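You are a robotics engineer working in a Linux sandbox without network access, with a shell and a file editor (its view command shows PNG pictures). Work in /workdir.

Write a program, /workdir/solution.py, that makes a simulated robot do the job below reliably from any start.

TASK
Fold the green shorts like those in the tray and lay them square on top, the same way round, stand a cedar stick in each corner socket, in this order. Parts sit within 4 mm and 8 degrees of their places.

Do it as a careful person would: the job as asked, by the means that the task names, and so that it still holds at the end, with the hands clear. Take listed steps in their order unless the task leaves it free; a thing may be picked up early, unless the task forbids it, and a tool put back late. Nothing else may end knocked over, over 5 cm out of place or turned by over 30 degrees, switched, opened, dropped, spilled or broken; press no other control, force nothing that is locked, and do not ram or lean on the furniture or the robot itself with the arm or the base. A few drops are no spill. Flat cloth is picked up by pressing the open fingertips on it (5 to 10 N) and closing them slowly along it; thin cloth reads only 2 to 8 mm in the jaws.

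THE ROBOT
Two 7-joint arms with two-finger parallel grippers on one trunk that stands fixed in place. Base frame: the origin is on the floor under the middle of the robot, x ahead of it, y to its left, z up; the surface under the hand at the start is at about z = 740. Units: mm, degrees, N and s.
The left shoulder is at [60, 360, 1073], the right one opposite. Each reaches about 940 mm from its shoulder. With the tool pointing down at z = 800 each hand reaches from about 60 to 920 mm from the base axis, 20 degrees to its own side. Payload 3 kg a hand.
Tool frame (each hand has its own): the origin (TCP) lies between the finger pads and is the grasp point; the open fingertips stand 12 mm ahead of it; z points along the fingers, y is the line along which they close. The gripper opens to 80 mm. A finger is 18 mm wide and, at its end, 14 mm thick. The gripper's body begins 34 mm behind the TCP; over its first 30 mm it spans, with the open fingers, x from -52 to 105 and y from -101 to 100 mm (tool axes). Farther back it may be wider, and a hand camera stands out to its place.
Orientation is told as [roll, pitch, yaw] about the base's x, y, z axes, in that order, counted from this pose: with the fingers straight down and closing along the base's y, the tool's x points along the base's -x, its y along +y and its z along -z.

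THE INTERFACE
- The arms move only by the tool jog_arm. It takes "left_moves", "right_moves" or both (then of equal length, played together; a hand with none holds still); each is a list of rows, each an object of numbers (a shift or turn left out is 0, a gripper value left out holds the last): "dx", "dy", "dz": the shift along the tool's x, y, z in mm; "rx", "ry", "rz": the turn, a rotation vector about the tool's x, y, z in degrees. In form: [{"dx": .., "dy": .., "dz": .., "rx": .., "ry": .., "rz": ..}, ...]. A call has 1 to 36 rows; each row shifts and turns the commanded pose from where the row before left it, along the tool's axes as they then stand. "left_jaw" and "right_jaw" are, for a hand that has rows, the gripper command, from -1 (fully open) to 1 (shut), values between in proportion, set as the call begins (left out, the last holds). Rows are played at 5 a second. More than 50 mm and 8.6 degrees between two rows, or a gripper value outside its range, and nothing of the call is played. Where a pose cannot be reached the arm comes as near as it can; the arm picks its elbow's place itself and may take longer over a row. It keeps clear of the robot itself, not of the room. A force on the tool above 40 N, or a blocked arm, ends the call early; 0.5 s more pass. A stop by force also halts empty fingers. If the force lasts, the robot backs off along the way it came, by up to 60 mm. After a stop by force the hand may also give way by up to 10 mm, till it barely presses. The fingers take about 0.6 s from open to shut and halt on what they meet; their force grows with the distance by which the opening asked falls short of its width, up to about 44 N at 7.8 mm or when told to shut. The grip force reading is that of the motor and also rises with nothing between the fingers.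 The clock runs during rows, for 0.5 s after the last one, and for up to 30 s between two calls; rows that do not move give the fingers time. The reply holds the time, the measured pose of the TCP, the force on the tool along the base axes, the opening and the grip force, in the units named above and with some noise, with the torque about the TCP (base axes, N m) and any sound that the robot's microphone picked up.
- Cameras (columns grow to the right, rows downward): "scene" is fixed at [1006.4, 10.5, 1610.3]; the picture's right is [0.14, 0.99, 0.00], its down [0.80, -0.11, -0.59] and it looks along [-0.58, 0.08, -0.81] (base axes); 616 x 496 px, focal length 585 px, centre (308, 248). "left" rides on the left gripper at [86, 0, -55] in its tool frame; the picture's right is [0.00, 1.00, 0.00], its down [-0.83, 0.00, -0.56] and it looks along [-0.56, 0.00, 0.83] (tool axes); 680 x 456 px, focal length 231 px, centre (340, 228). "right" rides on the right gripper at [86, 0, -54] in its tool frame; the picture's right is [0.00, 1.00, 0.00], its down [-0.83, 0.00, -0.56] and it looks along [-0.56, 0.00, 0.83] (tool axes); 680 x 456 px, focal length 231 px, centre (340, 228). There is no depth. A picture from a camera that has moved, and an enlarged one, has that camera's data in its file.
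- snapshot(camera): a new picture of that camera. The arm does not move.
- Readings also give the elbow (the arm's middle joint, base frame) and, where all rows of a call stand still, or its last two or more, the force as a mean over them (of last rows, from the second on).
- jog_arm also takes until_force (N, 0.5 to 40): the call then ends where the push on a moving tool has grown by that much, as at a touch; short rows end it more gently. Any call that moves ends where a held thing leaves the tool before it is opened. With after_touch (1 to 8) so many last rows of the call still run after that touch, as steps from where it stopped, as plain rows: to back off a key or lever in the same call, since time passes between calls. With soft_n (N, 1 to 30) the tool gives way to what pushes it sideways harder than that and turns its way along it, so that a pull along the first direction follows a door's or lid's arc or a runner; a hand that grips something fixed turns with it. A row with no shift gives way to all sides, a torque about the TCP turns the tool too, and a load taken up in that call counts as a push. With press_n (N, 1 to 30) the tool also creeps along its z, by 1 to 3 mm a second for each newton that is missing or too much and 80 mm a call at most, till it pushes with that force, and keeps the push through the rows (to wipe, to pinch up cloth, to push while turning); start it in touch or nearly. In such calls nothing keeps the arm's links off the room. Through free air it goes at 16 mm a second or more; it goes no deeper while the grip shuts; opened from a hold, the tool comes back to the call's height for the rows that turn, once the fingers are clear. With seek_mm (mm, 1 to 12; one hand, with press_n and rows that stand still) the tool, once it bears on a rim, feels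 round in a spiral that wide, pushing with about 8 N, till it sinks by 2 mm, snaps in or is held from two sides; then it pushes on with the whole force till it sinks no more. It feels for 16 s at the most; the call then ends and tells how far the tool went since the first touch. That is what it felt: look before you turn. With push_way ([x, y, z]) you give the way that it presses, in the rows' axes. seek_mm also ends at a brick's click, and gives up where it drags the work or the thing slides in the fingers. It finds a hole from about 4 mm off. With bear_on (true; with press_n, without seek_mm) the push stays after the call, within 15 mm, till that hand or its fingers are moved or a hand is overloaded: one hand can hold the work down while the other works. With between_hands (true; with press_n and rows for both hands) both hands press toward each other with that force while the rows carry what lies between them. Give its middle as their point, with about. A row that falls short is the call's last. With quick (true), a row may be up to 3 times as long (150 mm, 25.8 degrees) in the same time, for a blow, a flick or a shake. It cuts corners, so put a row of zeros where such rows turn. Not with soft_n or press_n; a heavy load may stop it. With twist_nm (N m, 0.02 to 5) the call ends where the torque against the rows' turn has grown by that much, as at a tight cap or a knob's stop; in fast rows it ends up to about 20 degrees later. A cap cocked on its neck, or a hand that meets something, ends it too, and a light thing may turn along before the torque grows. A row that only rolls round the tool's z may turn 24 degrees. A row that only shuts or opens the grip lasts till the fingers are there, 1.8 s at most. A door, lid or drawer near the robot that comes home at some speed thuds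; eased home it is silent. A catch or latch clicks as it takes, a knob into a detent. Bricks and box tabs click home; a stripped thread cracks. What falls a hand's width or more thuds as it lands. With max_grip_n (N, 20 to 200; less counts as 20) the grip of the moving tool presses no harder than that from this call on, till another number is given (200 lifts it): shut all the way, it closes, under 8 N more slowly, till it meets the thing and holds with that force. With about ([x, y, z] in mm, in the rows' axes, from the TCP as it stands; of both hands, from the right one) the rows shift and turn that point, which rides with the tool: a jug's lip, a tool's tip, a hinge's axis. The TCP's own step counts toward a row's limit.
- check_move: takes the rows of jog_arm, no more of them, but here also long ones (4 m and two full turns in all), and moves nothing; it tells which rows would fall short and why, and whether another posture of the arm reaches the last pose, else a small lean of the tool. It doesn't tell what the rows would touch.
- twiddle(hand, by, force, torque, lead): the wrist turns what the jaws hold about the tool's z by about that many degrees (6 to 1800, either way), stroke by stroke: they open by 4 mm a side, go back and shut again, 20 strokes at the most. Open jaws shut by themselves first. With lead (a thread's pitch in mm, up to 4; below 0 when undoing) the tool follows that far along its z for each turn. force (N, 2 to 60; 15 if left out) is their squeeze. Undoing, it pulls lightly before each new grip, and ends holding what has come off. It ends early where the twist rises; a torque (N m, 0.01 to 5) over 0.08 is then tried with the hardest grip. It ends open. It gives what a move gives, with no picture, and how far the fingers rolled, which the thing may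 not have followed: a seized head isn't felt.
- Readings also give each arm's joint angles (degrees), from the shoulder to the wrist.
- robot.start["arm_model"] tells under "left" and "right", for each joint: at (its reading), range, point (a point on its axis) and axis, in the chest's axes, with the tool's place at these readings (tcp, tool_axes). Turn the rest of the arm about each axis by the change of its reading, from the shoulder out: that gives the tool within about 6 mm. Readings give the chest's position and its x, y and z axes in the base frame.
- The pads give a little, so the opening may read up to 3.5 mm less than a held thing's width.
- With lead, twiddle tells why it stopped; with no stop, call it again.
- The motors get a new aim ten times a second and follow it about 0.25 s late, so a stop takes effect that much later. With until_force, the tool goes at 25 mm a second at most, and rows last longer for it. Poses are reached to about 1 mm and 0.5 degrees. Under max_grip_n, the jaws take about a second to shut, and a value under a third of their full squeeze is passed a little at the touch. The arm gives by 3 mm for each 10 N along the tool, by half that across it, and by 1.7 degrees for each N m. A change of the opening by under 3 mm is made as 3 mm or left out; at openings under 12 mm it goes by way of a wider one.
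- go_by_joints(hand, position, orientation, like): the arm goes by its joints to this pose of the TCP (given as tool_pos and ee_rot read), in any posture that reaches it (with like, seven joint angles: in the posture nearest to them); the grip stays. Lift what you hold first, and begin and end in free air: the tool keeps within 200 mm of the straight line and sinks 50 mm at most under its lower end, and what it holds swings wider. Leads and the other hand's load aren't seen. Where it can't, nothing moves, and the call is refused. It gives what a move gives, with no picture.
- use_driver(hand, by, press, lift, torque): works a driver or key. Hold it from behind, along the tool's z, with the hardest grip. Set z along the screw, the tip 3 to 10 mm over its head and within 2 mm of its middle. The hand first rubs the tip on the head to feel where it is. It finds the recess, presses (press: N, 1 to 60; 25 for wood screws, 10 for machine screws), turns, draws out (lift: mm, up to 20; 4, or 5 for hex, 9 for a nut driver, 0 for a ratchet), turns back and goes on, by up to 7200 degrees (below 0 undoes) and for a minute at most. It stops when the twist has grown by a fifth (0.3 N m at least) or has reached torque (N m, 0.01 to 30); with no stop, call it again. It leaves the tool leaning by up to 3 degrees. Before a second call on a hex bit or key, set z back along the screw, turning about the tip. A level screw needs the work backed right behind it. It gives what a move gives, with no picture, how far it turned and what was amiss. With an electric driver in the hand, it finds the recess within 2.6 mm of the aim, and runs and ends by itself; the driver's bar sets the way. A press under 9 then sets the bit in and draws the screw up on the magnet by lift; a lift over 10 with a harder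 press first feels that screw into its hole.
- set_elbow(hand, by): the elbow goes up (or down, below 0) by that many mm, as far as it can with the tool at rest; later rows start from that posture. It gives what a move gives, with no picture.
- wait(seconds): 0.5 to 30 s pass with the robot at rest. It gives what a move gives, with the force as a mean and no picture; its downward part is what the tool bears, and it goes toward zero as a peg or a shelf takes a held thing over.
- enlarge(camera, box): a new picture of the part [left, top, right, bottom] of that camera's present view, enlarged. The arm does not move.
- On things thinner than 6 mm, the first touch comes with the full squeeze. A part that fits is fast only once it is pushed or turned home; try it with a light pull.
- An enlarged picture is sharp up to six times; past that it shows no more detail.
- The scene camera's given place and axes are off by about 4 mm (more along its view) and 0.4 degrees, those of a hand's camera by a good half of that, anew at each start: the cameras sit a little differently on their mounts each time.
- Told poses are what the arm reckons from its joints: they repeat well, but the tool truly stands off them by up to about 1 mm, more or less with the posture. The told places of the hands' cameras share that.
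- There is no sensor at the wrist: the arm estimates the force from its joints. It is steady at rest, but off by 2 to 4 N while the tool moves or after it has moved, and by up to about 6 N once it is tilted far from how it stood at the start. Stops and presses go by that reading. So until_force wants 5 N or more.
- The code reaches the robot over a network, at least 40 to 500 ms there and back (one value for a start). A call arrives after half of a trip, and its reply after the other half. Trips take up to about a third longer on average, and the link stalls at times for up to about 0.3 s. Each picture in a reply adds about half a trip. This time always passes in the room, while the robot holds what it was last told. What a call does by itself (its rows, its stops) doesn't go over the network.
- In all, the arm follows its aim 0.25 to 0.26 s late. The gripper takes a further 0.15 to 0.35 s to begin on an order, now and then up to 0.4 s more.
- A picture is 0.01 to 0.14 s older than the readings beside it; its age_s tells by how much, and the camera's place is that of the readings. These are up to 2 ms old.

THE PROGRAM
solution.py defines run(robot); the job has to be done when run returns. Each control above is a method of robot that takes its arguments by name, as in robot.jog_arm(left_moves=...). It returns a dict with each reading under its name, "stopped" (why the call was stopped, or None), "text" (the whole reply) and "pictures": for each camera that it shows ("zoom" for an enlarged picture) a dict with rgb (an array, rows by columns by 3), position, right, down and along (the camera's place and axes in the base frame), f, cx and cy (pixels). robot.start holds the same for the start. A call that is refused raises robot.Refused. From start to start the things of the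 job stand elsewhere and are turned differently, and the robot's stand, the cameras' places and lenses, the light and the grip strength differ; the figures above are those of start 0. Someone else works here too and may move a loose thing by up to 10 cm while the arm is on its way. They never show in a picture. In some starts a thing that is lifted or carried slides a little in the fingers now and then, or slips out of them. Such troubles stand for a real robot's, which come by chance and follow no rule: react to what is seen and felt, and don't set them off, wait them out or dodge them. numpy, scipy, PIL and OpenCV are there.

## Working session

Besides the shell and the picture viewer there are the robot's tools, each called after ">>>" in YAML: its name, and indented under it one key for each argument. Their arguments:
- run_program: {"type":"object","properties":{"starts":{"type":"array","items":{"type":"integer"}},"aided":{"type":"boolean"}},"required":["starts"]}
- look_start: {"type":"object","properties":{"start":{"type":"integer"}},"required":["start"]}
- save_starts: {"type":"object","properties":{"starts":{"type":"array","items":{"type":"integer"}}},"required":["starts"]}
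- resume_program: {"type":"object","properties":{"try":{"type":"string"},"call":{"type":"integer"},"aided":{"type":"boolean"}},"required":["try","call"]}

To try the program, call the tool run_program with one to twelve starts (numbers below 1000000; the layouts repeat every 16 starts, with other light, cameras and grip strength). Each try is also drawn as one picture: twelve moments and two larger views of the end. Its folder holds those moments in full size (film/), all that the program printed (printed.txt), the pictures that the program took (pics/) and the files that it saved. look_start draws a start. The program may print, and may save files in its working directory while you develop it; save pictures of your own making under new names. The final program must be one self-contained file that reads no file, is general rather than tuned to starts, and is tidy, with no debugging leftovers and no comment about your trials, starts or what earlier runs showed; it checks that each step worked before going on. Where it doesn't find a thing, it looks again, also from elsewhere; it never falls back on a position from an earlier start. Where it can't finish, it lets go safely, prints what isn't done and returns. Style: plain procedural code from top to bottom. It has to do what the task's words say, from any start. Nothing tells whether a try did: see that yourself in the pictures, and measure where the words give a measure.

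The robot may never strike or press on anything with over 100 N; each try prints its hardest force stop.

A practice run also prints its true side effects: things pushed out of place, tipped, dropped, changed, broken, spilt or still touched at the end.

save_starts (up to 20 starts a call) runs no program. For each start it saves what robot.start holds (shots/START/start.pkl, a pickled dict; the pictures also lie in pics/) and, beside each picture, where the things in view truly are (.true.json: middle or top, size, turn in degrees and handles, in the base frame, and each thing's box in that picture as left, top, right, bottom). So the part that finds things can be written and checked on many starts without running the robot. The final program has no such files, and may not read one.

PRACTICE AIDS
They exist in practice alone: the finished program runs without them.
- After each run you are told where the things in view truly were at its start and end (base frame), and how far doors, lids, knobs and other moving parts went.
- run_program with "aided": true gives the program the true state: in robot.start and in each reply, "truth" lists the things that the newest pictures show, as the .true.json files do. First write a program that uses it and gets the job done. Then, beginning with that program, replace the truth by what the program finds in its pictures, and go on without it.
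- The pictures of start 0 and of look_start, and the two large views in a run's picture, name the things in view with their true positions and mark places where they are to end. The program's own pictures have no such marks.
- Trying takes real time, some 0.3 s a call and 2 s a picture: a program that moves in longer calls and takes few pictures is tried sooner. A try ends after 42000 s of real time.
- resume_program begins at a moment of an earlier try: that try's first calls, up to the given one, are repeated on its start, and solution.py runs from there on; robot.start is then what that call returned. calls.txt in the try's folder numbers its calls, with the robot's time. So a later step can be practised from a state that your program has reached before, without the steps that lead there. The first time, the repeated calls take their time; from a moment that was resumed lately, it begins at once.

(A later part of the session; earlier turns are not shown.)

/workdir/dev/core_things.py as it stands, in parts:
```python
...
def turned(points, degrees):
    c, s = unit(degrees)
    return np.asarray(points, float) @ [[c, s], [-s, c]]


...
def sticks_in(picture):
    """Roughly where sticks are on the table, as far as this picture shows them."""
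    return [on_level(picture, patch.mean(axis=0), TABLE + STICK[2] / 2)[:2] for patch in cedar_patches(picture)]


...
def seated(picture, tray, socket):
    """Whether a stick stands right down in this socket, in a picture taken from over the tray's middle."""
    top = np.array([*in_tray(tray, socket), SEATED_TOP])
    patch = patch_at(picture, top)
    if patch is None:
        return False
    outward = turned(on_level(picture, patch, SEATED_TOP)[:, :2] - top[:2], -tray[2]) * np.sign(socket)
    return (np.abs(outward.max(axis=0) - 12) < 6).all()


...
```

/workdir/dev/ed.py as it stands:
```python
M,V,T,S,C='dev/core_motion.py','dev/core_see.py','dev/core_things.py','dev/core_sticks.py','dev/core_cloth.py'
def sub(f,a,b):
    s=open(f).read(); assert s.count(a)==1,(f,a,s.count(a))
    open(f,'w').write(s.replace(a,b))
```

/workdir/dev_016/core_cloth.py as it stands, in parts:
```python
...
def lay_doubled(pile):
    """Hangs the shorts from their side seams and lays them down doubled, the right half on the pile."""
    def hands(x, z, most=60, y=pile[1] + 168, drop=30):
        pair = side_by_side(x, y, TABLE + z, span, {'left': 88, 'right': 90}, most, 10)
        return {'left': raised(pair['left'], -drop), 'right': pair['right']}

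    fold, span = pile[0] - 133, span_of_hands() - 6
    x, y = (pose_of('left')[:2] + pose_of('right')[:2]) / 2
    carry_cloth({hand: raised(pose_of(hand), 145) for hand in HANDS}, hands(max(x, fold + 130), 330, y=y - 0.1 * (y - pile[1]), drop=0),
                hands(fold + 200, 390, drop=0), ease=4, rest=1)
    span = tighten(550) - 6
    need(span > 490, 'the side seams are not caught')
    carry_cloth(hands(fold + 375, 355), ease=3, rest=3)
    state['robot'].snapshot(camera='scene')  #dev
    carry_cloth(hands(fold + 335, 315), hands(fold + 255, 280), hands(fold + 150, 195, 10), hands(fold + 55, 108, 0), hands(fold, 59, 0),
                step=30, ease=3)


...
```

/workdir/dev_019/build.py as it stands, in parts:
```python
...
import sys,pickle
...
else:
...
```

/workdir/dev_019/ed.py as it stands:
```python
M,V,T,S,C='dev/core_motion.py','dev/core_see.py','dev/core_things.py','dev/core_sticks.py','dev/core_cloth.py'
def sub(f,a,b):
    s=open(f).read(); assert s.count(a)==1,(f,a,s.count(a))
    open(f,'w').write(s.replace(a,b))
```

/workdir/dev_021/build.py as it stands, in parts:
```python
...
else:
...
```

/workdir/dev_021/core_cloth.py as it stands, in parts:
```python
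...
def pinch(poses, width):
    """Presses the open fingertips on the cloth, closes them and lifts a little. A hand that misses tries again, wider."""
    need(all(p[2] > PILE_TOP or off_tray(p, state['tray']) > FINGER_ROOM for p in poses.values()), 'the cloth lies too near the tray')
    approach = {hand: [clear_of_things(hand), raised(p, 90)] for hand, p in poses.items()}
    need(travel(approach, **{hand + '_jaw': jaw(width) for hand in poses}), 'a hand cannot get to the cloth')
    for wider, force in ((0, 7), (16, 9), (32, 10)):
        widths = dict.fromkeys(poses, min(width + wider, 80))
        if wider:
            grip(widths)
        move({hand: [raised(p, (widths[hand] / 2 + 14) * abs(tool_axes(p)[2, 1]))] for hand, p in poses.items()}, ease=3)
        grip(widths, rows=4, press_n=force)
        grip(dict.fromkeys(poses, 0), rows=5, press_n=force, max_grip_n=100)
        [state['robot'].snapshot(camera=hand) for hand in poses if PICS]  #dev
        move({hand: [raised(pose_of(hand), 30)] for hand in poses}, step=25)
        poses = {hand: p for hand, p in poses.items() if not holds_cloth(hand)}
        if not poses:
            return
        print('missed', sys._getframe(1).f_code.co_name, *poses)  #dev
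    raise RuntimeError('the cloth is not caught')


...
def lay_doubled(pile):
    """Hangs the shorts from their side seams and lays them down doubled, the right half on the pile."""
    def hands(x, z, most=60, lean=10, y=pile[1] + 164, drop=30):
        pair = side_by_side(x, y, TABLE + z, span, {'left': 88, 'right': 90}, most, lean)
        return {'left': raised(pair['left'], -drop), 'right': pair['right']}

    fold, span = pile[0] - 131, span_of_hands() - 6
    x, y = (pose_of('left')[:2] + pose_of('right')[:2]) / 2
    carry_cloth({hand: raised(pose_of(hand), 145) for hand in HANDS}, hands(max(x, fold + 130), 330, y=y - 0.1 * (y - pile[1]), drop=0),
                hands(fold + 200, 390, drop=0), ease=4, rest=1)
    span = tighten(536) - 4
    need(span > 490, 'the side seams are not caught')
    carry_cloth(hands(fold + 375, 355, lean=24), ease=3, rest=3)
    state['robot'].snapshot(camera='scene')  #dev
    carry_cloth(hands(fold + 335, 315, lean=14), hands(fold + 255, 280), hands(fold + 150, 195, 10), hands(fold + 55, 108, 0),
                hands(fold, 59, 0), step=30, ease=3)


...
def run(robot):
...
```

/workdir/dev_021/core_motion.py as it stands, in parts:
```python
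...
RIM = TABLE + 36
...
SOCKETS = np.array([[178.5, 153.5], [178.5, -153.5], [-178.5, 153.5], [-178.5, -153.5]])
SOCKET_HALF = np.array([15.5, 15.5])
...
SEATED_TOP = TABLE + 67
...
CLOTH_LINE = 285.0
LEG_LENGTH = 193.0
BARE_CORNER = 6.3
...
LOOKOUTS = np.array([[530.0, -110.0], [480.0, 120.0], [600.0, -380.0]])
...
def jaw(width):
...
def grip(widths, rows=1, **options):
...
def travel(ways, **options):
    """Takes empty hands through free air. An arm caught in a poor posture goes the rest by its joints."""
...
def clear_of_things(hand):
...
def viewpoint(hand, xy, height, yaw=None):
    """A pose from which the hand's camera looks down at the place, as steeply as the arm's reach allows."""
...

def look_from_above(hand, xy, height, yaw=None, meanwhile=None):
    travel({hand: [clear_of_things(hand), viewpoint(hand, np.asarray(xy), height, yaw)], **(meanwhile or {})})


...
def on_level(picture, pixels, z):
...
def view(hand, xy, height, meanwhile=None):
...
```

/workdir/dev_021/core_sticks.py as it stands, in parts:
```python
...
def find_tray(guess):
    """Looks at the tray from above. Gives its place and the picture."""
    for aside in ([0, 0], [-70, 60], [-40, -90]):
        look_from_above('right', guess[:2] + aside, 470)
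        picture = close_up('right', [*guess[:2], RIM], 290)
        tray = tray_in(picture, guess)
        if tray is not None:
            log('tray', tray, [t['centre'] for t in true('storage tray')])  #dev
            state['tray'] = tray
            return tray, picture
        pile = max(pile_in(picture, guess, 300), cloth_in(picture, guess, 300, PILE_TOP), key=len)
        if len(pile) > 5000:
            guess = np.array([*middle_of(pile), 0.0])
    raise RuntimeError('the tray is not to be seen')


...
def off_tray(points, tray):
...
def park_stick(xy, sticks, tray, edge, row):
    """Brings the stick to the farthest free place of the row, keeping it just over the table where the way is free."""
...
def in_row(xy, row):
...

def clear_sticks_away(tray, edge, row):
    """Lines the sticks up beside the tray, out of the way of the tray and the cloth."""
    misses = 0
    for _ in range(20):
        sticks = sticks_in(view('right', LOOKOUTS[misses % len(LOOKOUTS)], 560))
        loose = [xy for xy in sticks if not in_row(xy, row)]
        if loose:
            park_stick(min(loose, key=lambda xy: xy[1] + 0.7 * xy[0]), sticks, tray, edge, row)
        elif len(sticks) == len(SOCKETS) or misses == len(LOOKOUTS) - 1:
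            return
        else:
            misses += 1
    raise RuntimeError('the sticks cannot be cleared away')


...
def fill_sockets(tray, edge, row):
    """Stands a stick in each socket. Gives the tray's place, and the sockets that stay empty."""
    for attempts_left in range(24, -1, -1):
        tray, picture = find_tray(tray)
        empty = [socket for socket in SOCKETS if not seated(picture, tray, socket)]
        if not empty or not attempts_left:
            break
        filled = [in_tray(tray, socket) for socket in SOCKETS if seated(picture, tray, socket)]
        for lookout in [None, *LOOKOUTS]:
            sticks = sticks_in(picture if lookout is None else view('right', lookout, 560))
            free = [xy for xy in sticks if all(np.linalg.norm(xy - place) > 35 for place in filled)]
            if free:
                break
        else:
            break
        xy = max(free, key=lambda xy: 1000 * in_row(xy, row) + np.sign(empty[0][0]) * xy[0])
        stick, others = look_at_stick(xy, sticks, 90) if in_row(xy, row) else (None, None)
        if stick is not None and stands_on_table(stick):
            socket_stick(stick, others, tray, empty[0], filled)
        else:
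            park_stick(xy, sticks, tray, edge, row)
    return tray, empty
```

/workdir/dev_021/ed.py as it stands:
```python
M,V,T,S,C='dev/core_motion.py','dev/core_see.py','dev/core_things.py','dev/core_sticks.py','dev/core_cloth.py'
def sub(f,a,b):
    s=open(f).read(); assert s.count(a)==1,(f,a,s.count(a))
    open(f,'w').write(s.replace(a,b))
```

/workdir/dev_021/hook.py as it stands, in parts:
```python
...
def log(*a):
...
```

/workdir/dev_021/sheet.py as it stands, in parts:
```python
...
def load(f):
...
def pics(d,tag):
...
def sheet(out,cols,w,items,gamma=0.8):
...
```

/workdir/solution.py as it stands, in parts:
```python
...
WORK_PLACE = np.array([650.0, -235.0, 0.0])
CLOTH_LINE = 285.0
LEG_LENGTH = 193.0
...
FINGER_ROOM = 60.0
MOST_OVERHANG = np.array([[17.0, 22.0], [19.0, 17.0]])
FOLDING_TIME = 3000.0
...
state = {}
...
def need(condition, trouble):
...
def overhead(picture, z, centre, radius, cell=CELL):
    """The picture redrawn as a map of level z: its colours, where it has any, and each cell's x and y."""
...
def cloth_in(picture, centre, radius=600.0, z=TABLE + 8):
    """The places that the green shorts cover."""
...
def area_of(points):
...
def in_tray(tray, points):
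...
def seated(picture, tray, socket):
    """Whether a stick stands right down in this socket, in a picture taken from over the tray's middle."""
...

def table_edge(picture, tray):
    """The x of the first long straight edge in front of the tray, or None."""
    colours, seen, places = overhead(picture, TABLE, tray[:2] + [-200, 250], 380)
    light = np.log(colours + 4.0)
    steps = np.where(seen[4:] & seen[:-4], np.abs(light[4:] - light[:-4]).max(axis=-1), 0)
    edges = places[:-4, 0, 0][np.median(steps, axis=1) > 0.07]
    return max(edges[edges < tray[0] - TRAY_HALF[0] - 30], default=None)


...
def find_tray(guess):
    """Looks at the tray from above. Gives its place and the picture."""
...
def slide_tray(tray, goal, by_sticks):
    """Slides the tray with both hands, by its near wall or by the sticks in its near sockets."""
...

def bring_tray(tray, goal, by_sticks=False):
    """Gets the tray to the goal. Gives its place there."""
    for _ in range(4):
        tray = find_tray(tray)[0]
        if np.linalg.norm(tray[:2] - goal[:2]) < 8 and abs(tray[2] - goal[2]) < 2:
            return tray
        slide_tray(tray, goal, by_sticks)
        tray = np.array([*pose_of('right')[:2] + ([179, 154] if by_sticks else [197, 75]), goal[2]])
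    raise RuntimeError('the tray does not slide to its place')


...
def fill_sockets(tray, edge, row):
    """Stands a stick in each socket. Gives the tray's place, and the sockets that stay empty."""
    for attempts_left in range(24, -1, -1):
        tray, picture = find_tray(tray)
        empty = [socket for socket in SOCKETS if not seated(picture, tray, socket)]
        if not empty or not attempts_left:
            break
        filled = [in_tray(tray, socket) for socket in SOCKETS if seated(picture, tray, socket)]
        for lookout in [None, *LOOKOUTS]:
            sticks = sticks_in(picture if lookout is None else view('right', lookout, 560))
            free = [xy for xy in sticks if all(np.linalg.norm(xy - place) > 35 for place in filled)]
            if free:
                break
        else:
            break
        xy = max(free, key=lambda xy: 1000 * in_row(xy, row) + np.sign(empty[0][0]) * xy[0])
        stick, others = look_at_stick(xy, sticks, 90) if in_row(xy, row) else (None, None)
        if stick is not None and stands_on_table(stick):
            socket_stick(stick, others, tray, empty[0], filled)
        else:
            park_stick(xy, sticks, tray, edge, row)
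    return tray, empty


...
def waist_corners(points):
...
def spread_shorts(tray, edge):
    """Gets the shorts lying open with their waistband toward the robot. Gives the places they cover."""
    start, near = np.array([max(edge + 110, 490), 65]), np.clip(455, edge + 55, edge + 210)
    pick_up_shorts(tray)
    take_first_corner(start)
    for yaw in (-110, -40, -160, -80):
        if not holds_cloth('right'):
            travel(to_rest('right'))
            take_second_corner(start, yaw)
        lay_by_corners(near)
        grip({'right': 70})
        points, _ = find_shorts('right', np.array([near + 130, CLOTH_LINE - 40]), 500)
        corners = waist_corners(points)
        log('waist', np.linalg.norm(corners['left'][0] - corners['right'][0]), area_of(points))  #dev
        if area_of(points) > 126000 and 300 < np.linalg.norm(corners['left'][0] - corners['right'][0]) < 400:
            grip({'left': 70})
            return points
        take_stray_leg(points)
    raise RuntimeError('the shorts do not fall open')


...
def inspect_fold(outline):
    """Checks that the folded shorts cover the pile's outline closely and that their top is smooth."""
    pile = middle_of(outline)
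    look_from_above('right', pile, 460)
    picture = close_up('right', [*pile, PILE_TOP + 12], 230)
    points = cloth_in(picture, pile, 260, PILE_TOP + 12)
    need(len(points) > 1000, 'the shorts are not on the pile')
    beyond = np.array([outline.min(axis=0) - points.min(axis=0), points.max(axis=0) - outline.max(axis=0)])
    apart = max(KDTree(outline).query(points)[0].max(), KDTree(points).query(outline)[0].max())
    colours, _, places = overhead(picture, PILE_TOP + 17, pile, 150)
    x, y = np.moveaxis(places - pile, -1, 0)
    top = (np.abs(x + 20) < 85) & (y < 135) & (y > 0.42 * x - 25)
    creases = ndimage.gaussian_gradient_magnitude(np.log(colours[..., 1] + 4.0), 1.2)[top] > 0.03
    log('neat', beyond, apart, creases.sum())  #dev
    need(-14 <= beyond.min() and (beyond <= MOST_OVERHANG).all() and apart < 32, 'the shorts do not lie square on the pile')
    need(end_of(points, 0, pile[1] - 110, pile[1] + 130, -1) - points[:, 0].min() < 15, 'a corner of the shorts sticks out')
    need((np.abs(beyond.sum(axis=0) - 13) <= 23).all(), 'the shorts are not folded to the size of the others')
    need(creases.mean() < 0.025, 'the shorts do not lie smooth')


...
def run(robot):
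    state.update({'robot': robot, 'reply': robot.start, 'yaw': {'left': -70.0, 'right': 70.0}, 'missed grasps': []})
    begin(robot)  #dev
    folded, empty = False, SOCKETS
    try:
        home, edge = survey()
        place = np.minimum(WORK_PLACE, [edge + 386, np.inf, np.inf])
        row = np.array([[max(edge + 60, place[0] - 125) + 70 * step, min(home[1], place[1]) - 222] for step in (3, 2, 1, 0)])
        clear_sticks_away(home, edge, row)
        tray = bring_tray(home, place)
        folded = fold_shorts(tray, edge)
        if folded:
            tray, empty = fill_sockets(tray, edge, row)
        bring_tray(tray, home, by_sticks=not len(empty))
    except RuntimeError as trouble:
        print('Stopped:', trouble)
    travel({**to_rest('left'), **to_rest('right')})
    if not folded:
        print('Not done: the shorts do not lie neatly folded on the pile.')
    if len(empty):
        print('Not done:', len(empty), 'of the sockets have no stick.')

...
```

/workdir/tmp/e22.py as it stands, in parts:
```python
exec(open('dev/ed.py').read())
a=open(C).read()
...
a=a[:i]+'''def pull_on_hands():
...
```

```bash
cd /workdir && python - <<'E'
exec(open('dev/ed.py').read())
sub(T,'''    outward = turned(on_level(picture, patch, SEATED_TOP)[:, :2] - top[:2], -tray[2]) * np.sign(socket)
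    return (np.abs(outward.max(axis=0) - 12) < 6).all()
''','''    at_top, at_rim = (turned(on_level(picture, patch, z)[:, :2] - top[:2], -tray[2]) * np.sign(socket) for z in (SEATED_TOP, RIM))
    return (np.abs(at_top.max(axis=0) - 11) < 10).all() and (np.abs(at_rim.min(axis=0) + SOCKET_HALF) < 7.5).all()
''')
sub(M,'''def look_from_above(hand, xy, height, yaw=None, meanwhile=None):
    travel({hand: [clear_of_things(hand), viewpoint(hand, np.asarray(xy), height, yaw)], **(meanwhile or {})})''',
'''def look_from_above(hand, xy, height, yaw=None, meanwhile=None, **options):
    travel({hand: [clear_of_things(hand), viewpoint(hand, np.asarray(xy), height, yaw)], **(meanwhile or {})}, **options)''')
sub(S,"look_from_above('right', guess[:2] + aside, 470)","look_from_above('right', guess[:2] + aside, 470, right_jaw=jaw(80))")
sub(S,'''def clear_sticks_away(tray, edge, row):
    """Lines the sticks up beside the tray, out of the way of the tray and the cloth."""
    misses = 0
    for _ in range(20):
        sticks = sticks_in(view('right', LOOKOUTS[misses % len(LOOKOUTS)], 560))
        loose = [xy for xy in sticks if not in_row(xy, row)]
        if loose:
            park_stick(min(loose, key=lambda xy: xy[1] + 0.7 * xy[0]), sticks, tray, edge, row)
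        elif len(sticks) == len(SOCKETS) or misses == len(LOOKOUTS) - 1:
            return
        else:
            misses += 1
''','''def find_sticks(sticks):
    """Adds to the places of these sticks those of the others, looking from one place after another till all are seen."""
    for lookout in LOOKOUTS:
        if len(sticks) < len(SOCKETS):
            seen = sticks_in(view('right', lookout, 560))
            sticks = sticks + [xy for xy in seen if all(np.linalg.norm(xy - other) > 35 for other in sticks)]
    return sticks


def clear_sticks_away(tray, edge, row):
    """Lines the sticks up beside the tray, out of the way of the tray and the cloth."""
    for _ in range(20):
        sticks = find_sticks([])
        loose = [xy for xy in sticks if not in_row(xy, row)]
        if not loose:
            return
        park_stick(min(loose, key=lambda xy: xy[1] + 0.7 * xy[0]), sticks, tray, edge, row)
''')
sub(S,'''        for lookout in [None, *LOOKOUTS]:
            sticks = sticks_in(picture if lookout is None else view('right', lookout, 560))
            free = [xy for xy in sticks if all(np.linalg.norm(xy - place) > 35 for place in filled)]
            if free:
                break
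        else:
            break
        xy = max(free, key=lambda xy: 1000 * in_row(xy, row) + np.sign(empty[0][0]) * xy[0])
''','''        sticks = find_sticks(sticks_in(picture))
        free = [xy for xy in sticks if all(np.linalg.norm(xy - place) > 35 for place in filled)]
        if not free:
            break
        xy = max(free, key=lambda xy: (off_tray(xy, tray) < 0, in_row(xy, row), np.sign(empty[0][0]) * xy[0]))
''')
sub(C,'''        grip(dict.fromkeys(poses, 0), rows=5, press_n=force, max_grip_n=100)
''','''        if grip(dict.fromkeys(poses, 0), rows=5, press_n=force, max_grip_n=100)['stopped']:
            grip(dict.fromkeys(poses, 0))
''')
sub(M,'LEG_LENGTH = 193.0','LEG_LENGTH = 195.0')
sub(C,'pile[0] - 131,','pile[0] - 133,')
E
grep -h "STOP" runs/02[01]*/log.txt | grep -v "until_force" | sed -E 's/.*<([a-z_]+)>.*STOP (.*)/\1 \2/' | cut -c1-70 | sed -E 's/[0-9.]+/#/g' | sort | uniq -c | sort -rn | head; python dev/story.py runs/021_start85 runs/021_start94 | cut -c1-200 | head -40
```

```text
     12 carry_stick stopped in row # (right hand): the held thing left the too
     10 pinch_take_first_corner stopped in row # (left hand): the force on the
      5 carry_stick stopped in row # (right hand): the held thing left the to
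      2 pinch_open_legs stopped in row # (right hand): the held thing left the
      1 pinch_take_second_corner stopped in row # (right hand): the force on t
      1 pinch_take_left_half stopped in row # (right hand): the force on the t
      1 pinch_take_left_half stopped in row # (left hand): the force on the to
      1 lay_by_corners stopped in row # (right hand): the held thing left the
      1 fold_along stopped in row # (right hand): the held thing left the tool
85: 0(8.5) 1(H21:2.5) 2(H20:4.1) sp604 wa362,164 W(W28:4.7 W27:7.4) ar206 S(2.7 4.3) sp528 db12,264,255,258,192,186 h(2.5) h(2.9) NEAT7,14,21,6,23,0 X on the pile
    0(5.0) 1(H17:4.0) 2(H22:5.0) sp606 wa367,179 W(W19:3.1 W27:7.2) ar212 S(2.9 3.1) sp529 db10,250,221,254,184,190 s(8.8) sp525 db12,256,255,256,178,192 h(2.9) h(4.1) NEAT1,16,21,12,23,0 X on the pil
    0(7.9) 1(H71:6.7) 2(H27:4.9) sp561 wa346,165 W(W26:6.8 W14:6.5) sp322 ar205 S(3.2 3.2) sp528 db10,264,213,256,184,190 s(4.3) sp518 db14,264,228,257,172,194 s(3.8) sp523 db18,266,258,258,170,194 h(
    0(10.1) 1(W22:8.1) X corner is bunched
    0(4.1) 1(H27:4.5) 2(H37:4.3) sp602 wa407,156 2(H21:8.5) sp604 wa403,161 2(H14:3.2) sp603 wa409,159 2(H17:2.2) sp603 wa405,161 X not fall open
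94: 0(7.9) 1(H17:3.4) 2(H12:5.0) sp569 wa206,138 3(H29:7.7) sp603 wa366,161 W(W31:8.6 W28:3.8) ar212 S(4.1 2.4) sp525 db10,258,246,262,180,190 h(3.1) h(2.9) NEAT28,29,-2,5,33,70 X on the pile
    0(7.7) 1(W70:8.6) X corner is bunched
    0(7.0) 1(H16:4.6) 2(W24:4.3) sp603 wa218,138 3(H29:4.1) sp606 wa357,153 W(W35:5.5 W27:4.8) sp327 ar195 S(3.6 4.6) sp475 X are not caught
    1(H10:6.5) 2(H24:4.6) sp603 wa155,108 2(H20:3.6) sp605 wa144,110 2(H21:2.9) sp603 wa141,112 2(H19:44.6) 2(H19:2.9) sp604 wa144,114 X not fall open
    1(H14:7.2) X corner is bunched
    0(6.0) 1(H19:4.8) X out of reach
    1(H26:9.1) X corner is bunched
    1(W23:6.0) 2(H47:4.6) sp605 wa207,130 3(H31:3.6) 2(H15:7.9) sp602 wa452,95 2(H18:4.1) sp603 wa358,179 W(W21:3.1 W27:6.5) ar191 S(3.6 3.8) sp523 db20,256,252,258,184,190 h(3.4) h(8.2) NEAT2,21,12,1
```

```bash
cd /workdir && grep -h -B1 -A2 "pinch_take.*STOP.*force on" runs/02[01]*/log.txt | sed -E 's/ q\[[^]]*\]//; s/jog_arm //; s/<pinch_take_//; s/\{[^}]*\}//; s/STOP.*/STOP/' | cut -c1-150 | head -34
```

```text
76 t=156.7 first_corner>  | L[4] [560.6, 267.1, 753.5] [-0.2, 0.3, -90.9] F[-0.3, 0.9, 5.8] w59.6
77 t=158.2 first_corner>  | L[5] [561.0, 267.0, 752.4] [-0.1, 0.3, -91.3] F[0.4, 1.1, 0.3] w3.1 STOP
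78 t=159.4 first_corner>  | L[3] [561.0, 267.0, 782.4] [-0.1, 0.2, -91.3] F[-0.1, 1.0, -1.2] w3.1
79 t=160.6 <spread_shorts>  | R[3] [609.9, -320.5, 1000.7] [0.1, 0.1, 60.0] F[-0.1, -0.7, 1.3] w35.9
--
81 t=182.5 first_corner>  | L[4] [589.8, 264.8, 752.2] [0.0, 0.0, -82.3] F[-2.7, 1.5, 7.6] w59.7
82 t=183.7 first_corner>  | L[5] [588.6, 264.5, 753.3] [-0.1, 0.0, -82.3] F[-0.3, 0.9, 1.0] w24.6 STOP
83 t=185.0 first_corner>  | L[3] [589.7, 264.6, 782.3] [-0.1, 0.0, -82.3] F[0.7, 1.7, -1.1] w3.9
84 t=186.5 <spread_shorts>  | R[3] [610.1, -319.4, 1000.1] [-0.1, 0.1, 60.0] F[-0.1, 1.2, -1.6] w35.9
--
133 t=325.8 left_half>  | R[4] [701.5, 245.3, 756.4] [0.3, 36.5, -143.7] F[-1.2, 3.4, 6.9] w46.0 !! right hand out of reach, approached as far as the 
134 t=327.0 left_half>  | R[5] [702.5, 244.7, 755.4] [0.0, 36.4, -143.9] F[-0.9, 2.0, -1.9] w2.3 STOP
135 t=328.3 left_half>  | R[3] [702.3, 243.7, 785.0] [0.1, 36.4, -143.9] F[1.4, 3.3, -3.1] w2.3
136 t=331.5 <draw_cloth>  | R[12] [660.2, 91.2, 795.0] [-9.9, 0.2, 143.9] F[-0.2, 0.8, -1.7] w2.0
--
157 t=365.5 first_corner>  | L[4] [446.9, 245.6, 752.1] [0.0, 0.1, 57.5] F[-2.9, 0.4, 10.2] w60.2
158 t=366.7 first_corner>  | L[5] [448.7, 245.0, 752.4] [0.1, 0.2, 57.4] F[-1.5, 2.7, -0.8] w25.8 STOP
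159 t=368.0 first_corner>  | L[3] [448.8, 245.5, 781.7] [0.1, 0.2, 57.5] F[-1.6, 3.3, -4.3] w2.8
160 t=369.3 <spread_shorts>  | R[3] [610.0, -319.7, 999.4] [0.1, 0.0, 60.1] F[0.4, 2.0, -1.4] w60.2
--
81 t=165.7 first_corner>  | L[4] [534.8, 278.0, 752.5] [0.0, 0.1, -95.3] F[0.8, 0.0, 7.7] w60.2
82 t=166.7 first_corner>  | L[5] [534.5, 277.6, 752.6] [-0.1, 0.0, -95.4] F[0.8, 0.2, 1.3] w10.9 STOP
83 t=167.8 first_corner>  | L[3] [534.0, 278.2, 781.9] [-0.1, 0.0, -95.4] F[1.4, 1.2, 0.3] w3.7
84 t=169.0 <spread_shorts>  | R[3] [609.9, -320.2, 999.6] [0.3, 0.1, 60.0] F[-1.2, 0.4, -0.9] w36.0
--
81 t=170.4 first_corner>  | L[4] [561.1, 296.5, 751.7] [-0.1, 0.0, -92.9] F[-1.0, 2.7, 6.0] w59.7
82 t=172.3 first_corner>  | L[5] [559.5, 296.7, 751.9] [-0.1, 0.1, -93.0] F[-1.1, 1.2, 0.3] w4.3 STOP
83 t=173.5 first_corner>  | L[3] [560.2, 296.5, 781.3] [-0.1, 0.0, -93.0] F[-1.8, 0.7, -1.4] w4.3
84 t=174.7 <spread_shorts>  | R[3] [610.5, -320.4, 1000.0] [-0.1, -0.1, 60.0] F[0.6, 2.1, -1.1] w35.9
--
81 t=187.9 first_corner>  | L[4] [643.5, 257.5, 751.6] [0.0, 0.1, -93.6] F[-2.1, 1.1, 7.0] w59.8
82 t=190.4 first_corner>  | L[5] [641.8, 257.5, 751.5] [0.0, 0.1, -93.5] F[-2.1, -0.7, 0.1] w2.7 STOP
83 t=191.8 first_corner>  | L[3] [642.1, 257.3, 781.3] [0.0, 0.1, -93.5] F[0.5, 0.5, -2.7] w2.7
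84 t=193.2 <spread_shorts>  | R[3] [610.4, -320.2, 1000.3] [-0.1, 0.0, 59.7] F[-0.7, -0.6, 2.5] w36.0
```

```bash
cd /workdir && python dev/sheet.py tmp/a.png 4 380 spread_shorts:-1,spread_shorts:-3 runs/021_start85 && python - <<'E'
import sys,glob,re
sys.path.insert(0,'/workdir/dev')
import subprocess
out=subprocess.run(['python','dev/story.py',*sorted(glob.glob('/workdir/runs/019*')+glob.glob('/workdir/runs/02[01]*'))],capture_output=True,text=True,cwd='/workdir').stdout
import collections
n=collections.Counter(); ends=collections.Counter()
for l in out.splitlines():
    k=len(re.findall(r' wa\d',l)); ok=' W(' in l
    for j in range(1,k+1): n[j,'n']+=1
    if ok: n[k,'ok']+=1
    ends[l.split(' X ')[-1][:25] if ' X ' in l else 'accepted']+=1
print(sorted(n.items())); print(ends.most_common())
E
```

```text
[((1, 'n'), 73), ((1, 'ok'), 46), ((2, 'n'), 24), ((2, 'ok'), 14), ((3, 'n'), 9), ((3, 'ok'), 5), ((4, 'n'), 3)]
[('accepted', 29), ('corner is bunched', 17), ('on the pile', 15), ('not fall open', 14), ('from a hand', 7), ('not lie flat', 6), ('are not caught', 6), ('out of reach', 3), ('hand was stopped', 2), ('to the cloth', 1), ('lie evenly doubled', 1), ('is not caught', 1)]
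```

View /workdir/tmp/a.png

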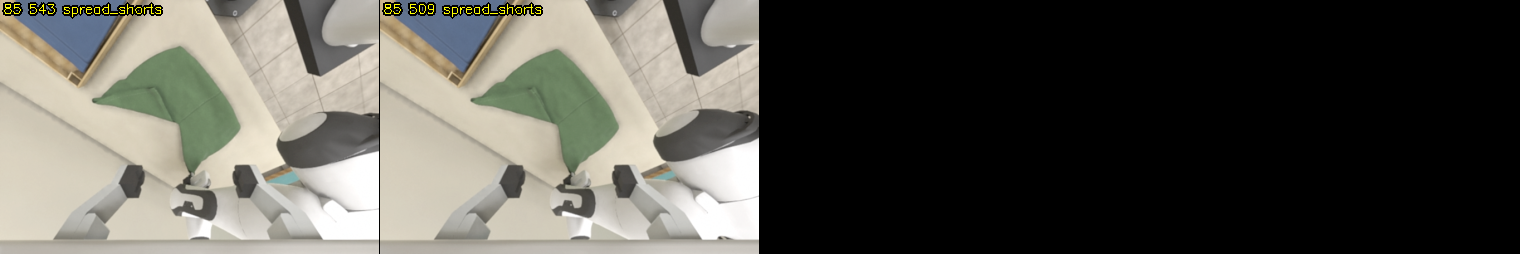

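```bash
cd /workdir && cat > tmp/k9.py <<'E'
import sys,glob,pickle,numpy as np,cv2
sys.path.insert(0,'dev'); sys.path.insert(0,'.')
from sheet import pics,sheet
import solution as s
items=[]
for d in sorted(glob.glob('runs/019*')+glob.glob('runs/02[01]*')):
    for p in pics(d,'spread_shorts'):
        g=[t for t in p['truth'] if 'own_corners' in t]
        if not g: continue
        C=np.array(g[0]['own_corners']); pts=s.cloth_in(p,np.array([600,285.]))
        if len(pts)<1000: continue
        c=s.waist_corners(pts); w=np.linalg.norm(c['left'][0]-c['right'][0]); a=s.area_of(pts)
        if a>126000 and w>378:
            print(p['name'],round(w),a,'true',round(np.linalg.norm(C[2]-C[3])),C[2:].round().tolist(),c['left'][0].round(),c['right'][0].round())
            im=s.overhead(p,748,[640,285],340,1.5)[0].copy()
            for q,col in [(C[2],(255,0,0)),(C[3],(255,0,0)),(c['left'][0],(0,0,255)),(c['right'][0],(0,0,255))]:
                cv2.circle(im,(int((q[1]-285+340)/1.5),int((q[0]-300)/1.5)),4,col,1)
            items.append((im,p['name'][:7]+' %d'%w))
sheet('tmp/a.png',5,300,items[:15])
E
rm tmp/a.png; python tmp/k9.py
```

```text
85 492 spread_shorts 408 156292.0 true 353 [[593.0, 83.0, 747.0], [550.0, 433.0, 742.0]] [511. 472.] [547.  66.]
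85 509 spread_shorts 403 160988.0 true 350 [[546.0, 107.0, 747.0], [539.0, 457.0, 742.0]] [499. 494.] [499.  91.]
85 526 spread_shorts 411 159096.0 true 351 [[570.0, 95.0, 749.0], [538.0, 444.0, 742.0]] [499. 482.] [521.  72.]
85 543 spread_shorts 404 161136.0 true 350 [[532.0, 108.0, 747.0], [534.0, 458.0, 742.0]] [494. 497.] [486.  93.]
```

View /workdir/tmp/a.png

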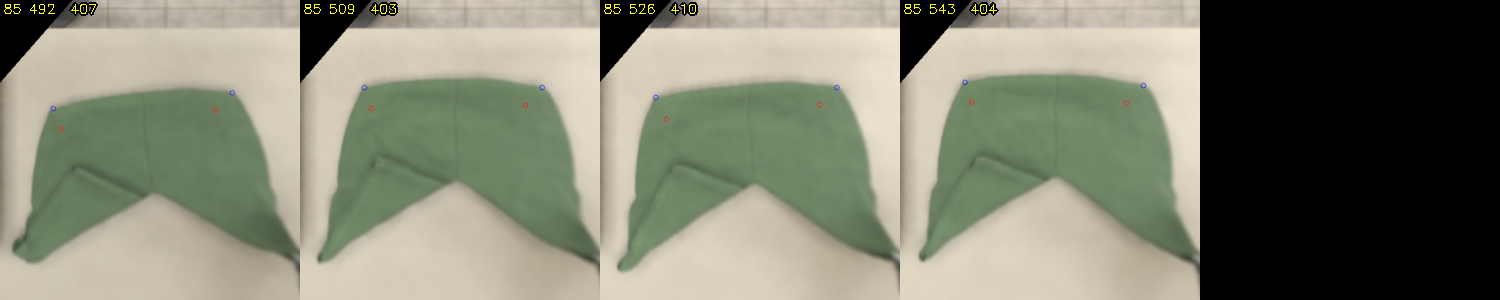

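```bash
cd /workdir && cat > tmp/k10.py <<'E'
import sys,glob,pickle,numpy as np
for d in sorted(glob.glob('runs/02[01]*')):
    fs=sorted(glob.glob(d+'/p[0-9]*.pkl'),key=lambda f:int(f.split('/p')[-1][:-4]))
    a,b=(pickle.load(open(f,'rb')) for f in (fs[0],fs[-1]))
    ta,tb=([t for t in q['truth'] if t['name']=='storage tray'][0] for q in (a,b))
    L=[l for l in open(d+'/log.txt') if l.startswith('# tray')]
    print(d[-3:],np.subtract(tb['centre'],ta['centre'])[:2],tb['yaw']-ta['yaw'],L[0].split(']')[0][6:],L[-1].split(']')[0][6:])
E
python tmp/k10.py
```

```text
Traceback (most recent call last):
  File "/workdir/tmp/k10.py", line 5, in <module>
    ta,tb=([t for t in q['truth'] if t['name']=='storage tray'][0] for q in (a,b))
    ^^^^^
  File "/workdir/tmp/k10.py", line 5, in <genexpr>
    ta,tb=([t for t in q['truth'] if t['name']=='storage tray'][0] for q in (a,b))
           ~~~~~~~~~~~~~~~~~~~~~~~~~~~~~~~~~~~~~~~~~~~~~~~~~~~~^^^
IndexError: list index out of range
```

```bash
cd /workdir && for d in runs/02[01]*; do echo "${d: -3} $(grep '^# tray' $d/log.txt | sed -n '1p;$p' | cut -c8- | tr '\n' ' ')"; done
```

```text
t64 [738.6, -152.9, 0.3] [[735.0, -150.0, 758.0]] [739.6, -159.1, 0.1] [[736.0, -157.0, 758.0]] 
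t66 [737.3, -250.9, -0.2] [[735.0, -250.0, 758.0]] [736.1, -251.1, -0.4] [[734.0, -251.0, 758.0]] 
t67 [732.3, -300.1, 0.1] [[735.0, -300.0, 758.0]] [732.6, -297.7, 0.3] [[736.0, -298.0, 758.0]] 
t68 [688.6, -198.4, 0.0] [[685.0, -200.0, 758.0]] [687.6, -199.2, -0.3] [[685.0, -201.0, 758.0]] 
t70 [784.0, -301.2, 0.2] [[785.0, -300.0, 758.0]] [781.4, -301.5, 0.5] [[782.0, -301.0, 758.0]] 
t71 [685.3, -101.4, 0.1] [[685.0, -100.0, 758.0]] [686.1, -105.2, -0.5] [[685.0, -105.0, 758.0]] 
t72 [785.6, -199.3, 0.0] [[785.0, -200.0, 758.0]] [786.3, -199.1, 0.1] [[786.0, -200.0, 758.0]] 
t73 [537.7, -149.5, -0.0] [[535.0, -150.0, 758.0]] [539.6, -153.6, -1.0] [[537.0, -154.0, 758.0]] 
t75 [583.4, -152.5, 0.0] [[585.0, -150.0, 758.0]] [586.2, -155.5, 0.1] [[588.0, -154.0, 758.0]] 
t76 [782.6, -103.5, -0.1] [[785.0, -100.0, 758.0]] [779.4, -105.5, -0.6] [[782.0, -102.0, 758.0]] 
t78 [685.5, -298.5, -0.1] [[685.0, -300.0, 758.0]] [685.3, -290.6, 0.9] [[685.0, -293.0, 758.0]] 
t79 [632.5, -152.1, -0.2] [[635.0, -150.0, 758.0]] [633.9, -158.0, -1.1] [[636.0, -157.0, 758.0]] 
104 [783.3, -200.8, -0.1] [[785.0, -200.0, 758.0]] [782.4, -202.3, -0.2] [[784.0, -202.0, 758.0]] 
t81 [736.0, -154.1, 0.0] [[735.0, -150.0, 758.0]] [735.7, -160.4, 0.0] [[734.0, -156.0, 758.0]] 
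t84 [687.9, -202.2, -0.1] [[685.0, -200.0, 758.0]] [686.3, -205.0, 0.2] [[683.0, -203.0, 758.0]] 
t85 [686.6, -200.6, 0.0] [[685.0, -200.0, 758.0]] [688.2, -203.3, -0.7] [[686.0, -203.0, 758.0]] 
t86 [787.2, -300.4, 0.1] [[785.0, -300.0, 758.0]] [786.4, -299.8, 0.2] [[785.0, -300.0, 758.0]] 
t88 [785.6, -200.7, -0.0] [[785.0, -200.0, 758.0]] [782.2, -196.9, 0.5] [[781.0, -198.0, 758.0]] 
t89 [533.5, -153.0, 0.2] [[535.0, -150.0, 758.0]] [536.4, -158.9, -0.0] [[538.0, -156.0, 758.0]] 
t90 [633.6, -199.7, 0.1] [[635.0, -200.0, 758.0]] [632.3, -200.7, 0.2] [[634.0, -201.0, 758.0]] 
t92 [783.8, -98.1, -0.1] [[785.0, -100.0, 758.0]] [780.1, -98.3, -0.2] [[782.0, -101.0, 758.0]] 
t93 [735.4, -251.4, -0.1] [[735.0, -250.0, 758.0]] [734.3, -249.5, 0.3] [[734.0, -249.0, 758.0]] 
t94 [685.8, -302.7, 0.2] [[685.0, -300.0, 758.0]] [686.4, -300.5, 0.8] [[686.0, -299.0, 758.0]] 
t99 [736.1, -302.1, 0.0] [[735.0, -300.0, 758.0]] [735.3, -301.8, 0.1] [[735.0, -300.0, 758.0]] 
```

```bash
cd /workdir && ls runs/014_start6/film; python -c "
import cv2
im=cv2.imread('runs/014_start6/film.png'); print(im.shape); h=im.shape[0]; cv2.imwrite('tmp/a.png',im[int(h*0.55):])"
```

```text
(1000, 1280, 3)ls: cannot access 'runs/014_start6/film': No such file or directory
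```

View /workdir/tmp/a.png

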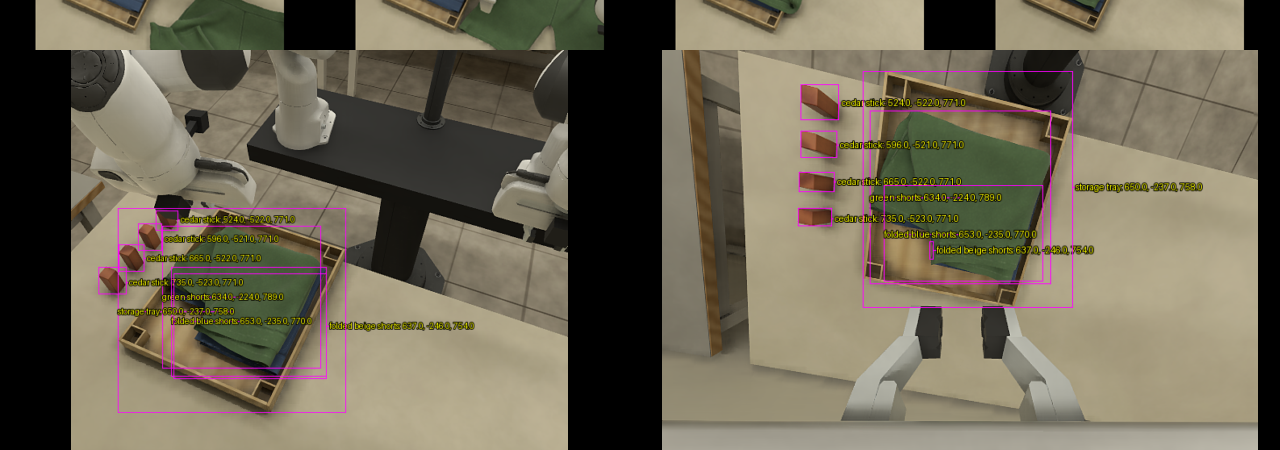

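```bash
cd /workdir && python - <<'E'
exec(open('dev/ed.py').read())
sub(S,'''def bring_tray(tray, goal, by_sticks=False):
    """Gets the tray to the goal. Gives its place there."""
    for _ in range(4):
        tray = find_tray(tray)[0]
        if np.linalg.norm(tray[:2] - goal[:2]) < 8 and abs(tray[2] - goal[2]) < 2:
            return tray
        slide_tray(tray, goal, by_sticks)
''','''def bring_tray(tray, goal, within, by_sticks=False):
    """Gets the tray to the goal, if it can with its corners within so many mm. Gives its place there and a picture."""
    aim = goal.copy()
    for slides in range(7):
        tray, picture = find_tray(tray)
        off = np.linalg.norm(in_tray(tray, SOCKETS) - in_tray(goal, SOCKETS), axis=1).max()
        if off < (within if slides < 4 else NEAR_ENOUGH):
            return tray, picture
        if by_sticks and slides and off < NEAR_ENOUGH:
            aim[1] += goal[1] - tray[1]
        slide_tray(tray, aim, by_sticks)
''')
sub(M,'CLOTH_LINE = 285.0','NEAR_ENOUGH = 14.0\nCLOTH_LINE = 285.0')
sub(C,'''        tray = bring_tray(home, place)
''','''        tray = bring_tray(home, place, NEAR_ENOUGH)[0]
''')
sub(C,'''        bring_tray(tray, home, by_sticks=not len(empty))
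    except RuntimeError as trouble:''','''        empty = empty_sockets(*bring_tray(tray, home, 2.5, by_sticks=not len(empty)))
    except (RuntimeError, robot.Refused) as trouble:''')
sub(S,'''        empty = [socket for socket in SOCKETS if not seated(picture, tray, socket)]
''','''        empty = empty_sockets(tray, picture)
''')
sub(T,'''def table_edge(''','''def empty_sockets(tray, picture):
    return [socket for socket in SOCKETS if not seated(picture, tray, socket)]


def table_edge(''')
sub(C,'(-110, -40, -160, -80)','(-110, -40, -160)')
sub(C,'''    need(-14 <= beyond.min() and (beyond <= MOST_OVERHANG).all() and''','''    most = AIMED_OVERHANG if state['reply']['clock'] < 0.7 * FOLDING_TIME else ALLOWED_OVERHANG
    need(-14 <= beyond.min() and (beyond <= most).all() and''')
sub(M,'MOST_OVERHANG = np.array([[17.0, 22.0], [19.0, 17.0]])','AIMED_OVERHANG = np.array([[17.0, 22.0], [19.0, 17.0]])\nALLOWED_OVERHANG = 25.0')
E
python dev/build.py 9; python tmp/f10.py 9 12 2>&1 | tail -8 | cut -c1-200; python dev/build.py final; python -m pyflakes solution.py 2>&1 | head; grep -n "dev\|log(\|true(" solution.py | grep -v np.log; wc solution.py; sed -n 1,60p tmp/f10.py | cut -c1-170
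```

```text
start 9
 .survey .find_tray .run .park_stic .run .park_stic .run .park_stic .run .park_stic .run .find_tray .slide_tra .find_tray .pick_up_s .take_firs .spread_sh .take_seco .lay_by_co .spread_sh .open_legs .
 .slide_tra   BYJOINTS left [422. -82. 878.] [106.  36. -57. 120.  42.  47.  23.]
 .find_tray .run549.0
start 12
 .survey .find_tray .run .park_stic .run .park_stic .run .park_stic .run .park_stic .run .find_tray .slide_tra .find_tray .pick_up_s .take_firs .spread_sh .take_seco .lay_by_co .spread_sh .open_legs .
 .slide_tra .find_tray .run520.0
python3.13: No module named pyflakes
 1185  7155 55912 solution.py
import sys,os; sys.path.insert(0,'/workdir/dev'); os.makedirs('/workdir/tmp/fk',exist_ok=True); os.chdir('/workdir/tmp/fk')
from fake import Fake
import cv2, numpy as np
src=open('/workdir/solution.py').read()
def poly(pts):
    m=np.zeros((1000,1000),np.uint8); cv2.fillPoly(m,[(np.array(pts)/2+[0,400]).astype(np.int32)],1); j,i=np.nonzero(m); return np.c_[i*2.,j*2.-800]
def caller(n=2):
    f=sys._getframe(n); out=[]
    while f: out.append(f.f_code.co_name); f=f.f_back
    return out
for k in map(int,sys.argv[1:]):
    ns={}; exec(src,ns); r=Fake(k); print('start',k); u=ns['unit']
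    T=lambda n:[t for t in r.start['truth'] if t['name']==n]
    g=T('green shorts')[0]; tray=np.array([*T('storage tray')[0]['centre'][:2],0.]); edge=tray[0]-320
    sticks=[np.array([*t['centre'][:2],t['yaw']],float) for t in T('cedar stick')]
    W={'held':None,'last':''}
    oj=r.jog_arm
    def jog(**kw):
        c=[n for n in caller() if n in('survey','park_stick','slide_tray','find_tray','pick_up_shorts','take_first_corner','take_second_corner','lay_by_corners','spread_s
        if c!=W['last']: print(' .'+c[:9],end=''); W['last']=c
        p0=ns['pose_of']('right'); out=oj(**kw); p1=np.array(out['right_tool_pos'])
        if kw.get('right_jaw')==1 and W['held'] is None:
            near=[s for s in sticks if np.linalg.norm(s[:2]-p1[:2])<15]
            if c=='slide_tray':
                W['held']='tray'; r.r['left_grip_width']=r.r['right_grip_width']=28 if near else 6
            elif near and c in('park_stick','socket_stick'):
                W['held']=near[0]; r.r['right_grip_width']=28
        elif kw.get('right_jaw',1)<1: W['held']=None
        if W['held'] is not None:
            if kw.get('right_jaw')==1 and not isinstance(W['held'],str): r.r['right_grip_width']=28
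            if isinstance(W['held'],str):
                d=p1[:2]-p0[:2]
                for s in sticks:
                    if (np.abs(s[:2]-tray[:2])<[200,175]).all(): s[:2]+=d
                tray[:2]+=d
            else:
                W['held'][:2]=p1[:2]; W['held'][2]+=out['right_ee_rot'][2]-p0[3]
        return dict(r.r)
    r.jog_arm=jog
    ns['pile_in']=lambda pic,c,rad:poly([tray[:2]+q for q in([133,150],[133,-150],[-133,-150],[-133,150])])
    ns['tray_in']=lambda pic,guess:tray.copy()
    ns['table_edge']=lambda pic,t:edge
    ns['sticks_in']=lambda pic:[s[:2].copy() for s in sticks]
    def stick_at(pic,xy):
        s=min(sticks,key=lambda s:np.linalg.norm(s[:2]-xy)); return np.array([*s[:2],771.]),ns['Rotation'].from_euler('z',s[2],degrees=True).as_matrix()
    ns['stick_at']=stick_at
    ns['seated']=lambda pic,t,so:any(np.linalg.norm(s[:2]-tray[:2]-so)<8 for s in sticks)
    ns['fit_rims']=lambda pic,h,guess,a,b:(guess,1)
    ns['fit_foot']=lambda pic,foot,yaw:(foot,1)
    ns['patch_at']=lambda *a:1
    ns['fit_stick']=lambda pic,patch,st,h,l:(st,0)
    def cloth_in(pic,c,*a,**k):
        cs=caller(); c=np.array(c,float)
        if 'pick_up_shorts' in cs: c=np.array(g['centre'][:2]); return poly([c+[190,0],c+[0,100],c-[100,0],c-[0,100]])
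        if 'take_first_corner' in cs: return poly([c-u(70)*150,c+u(20)*150,c+u(120)*150])
        if 'take_second_corner' in cs: return poly([c-u(70)*60,c+u(20)*150,c+u(120)*150])
        if 'spread_shorts' in cs: return poly([c+[-90,185],c+[-100,-185],c+[250,-280],c+[250,280]])
        if 'open_legs' in cs: return poly([c+[-235,185],c+[-235,-185],c+[220,-310],c+[220,310]])
        if 'fold_across' in cs: cnt[0]+=1; return poly([c+q for q in ([-135,262],[50,310],[55,210],[140-50*(cnt[0]==1),178],[135,-185],[50,-213],[45,-303],[-135,-267])])
        if 'inspect_fold' in cs: return ns['pile_in'](0,0,0)
```

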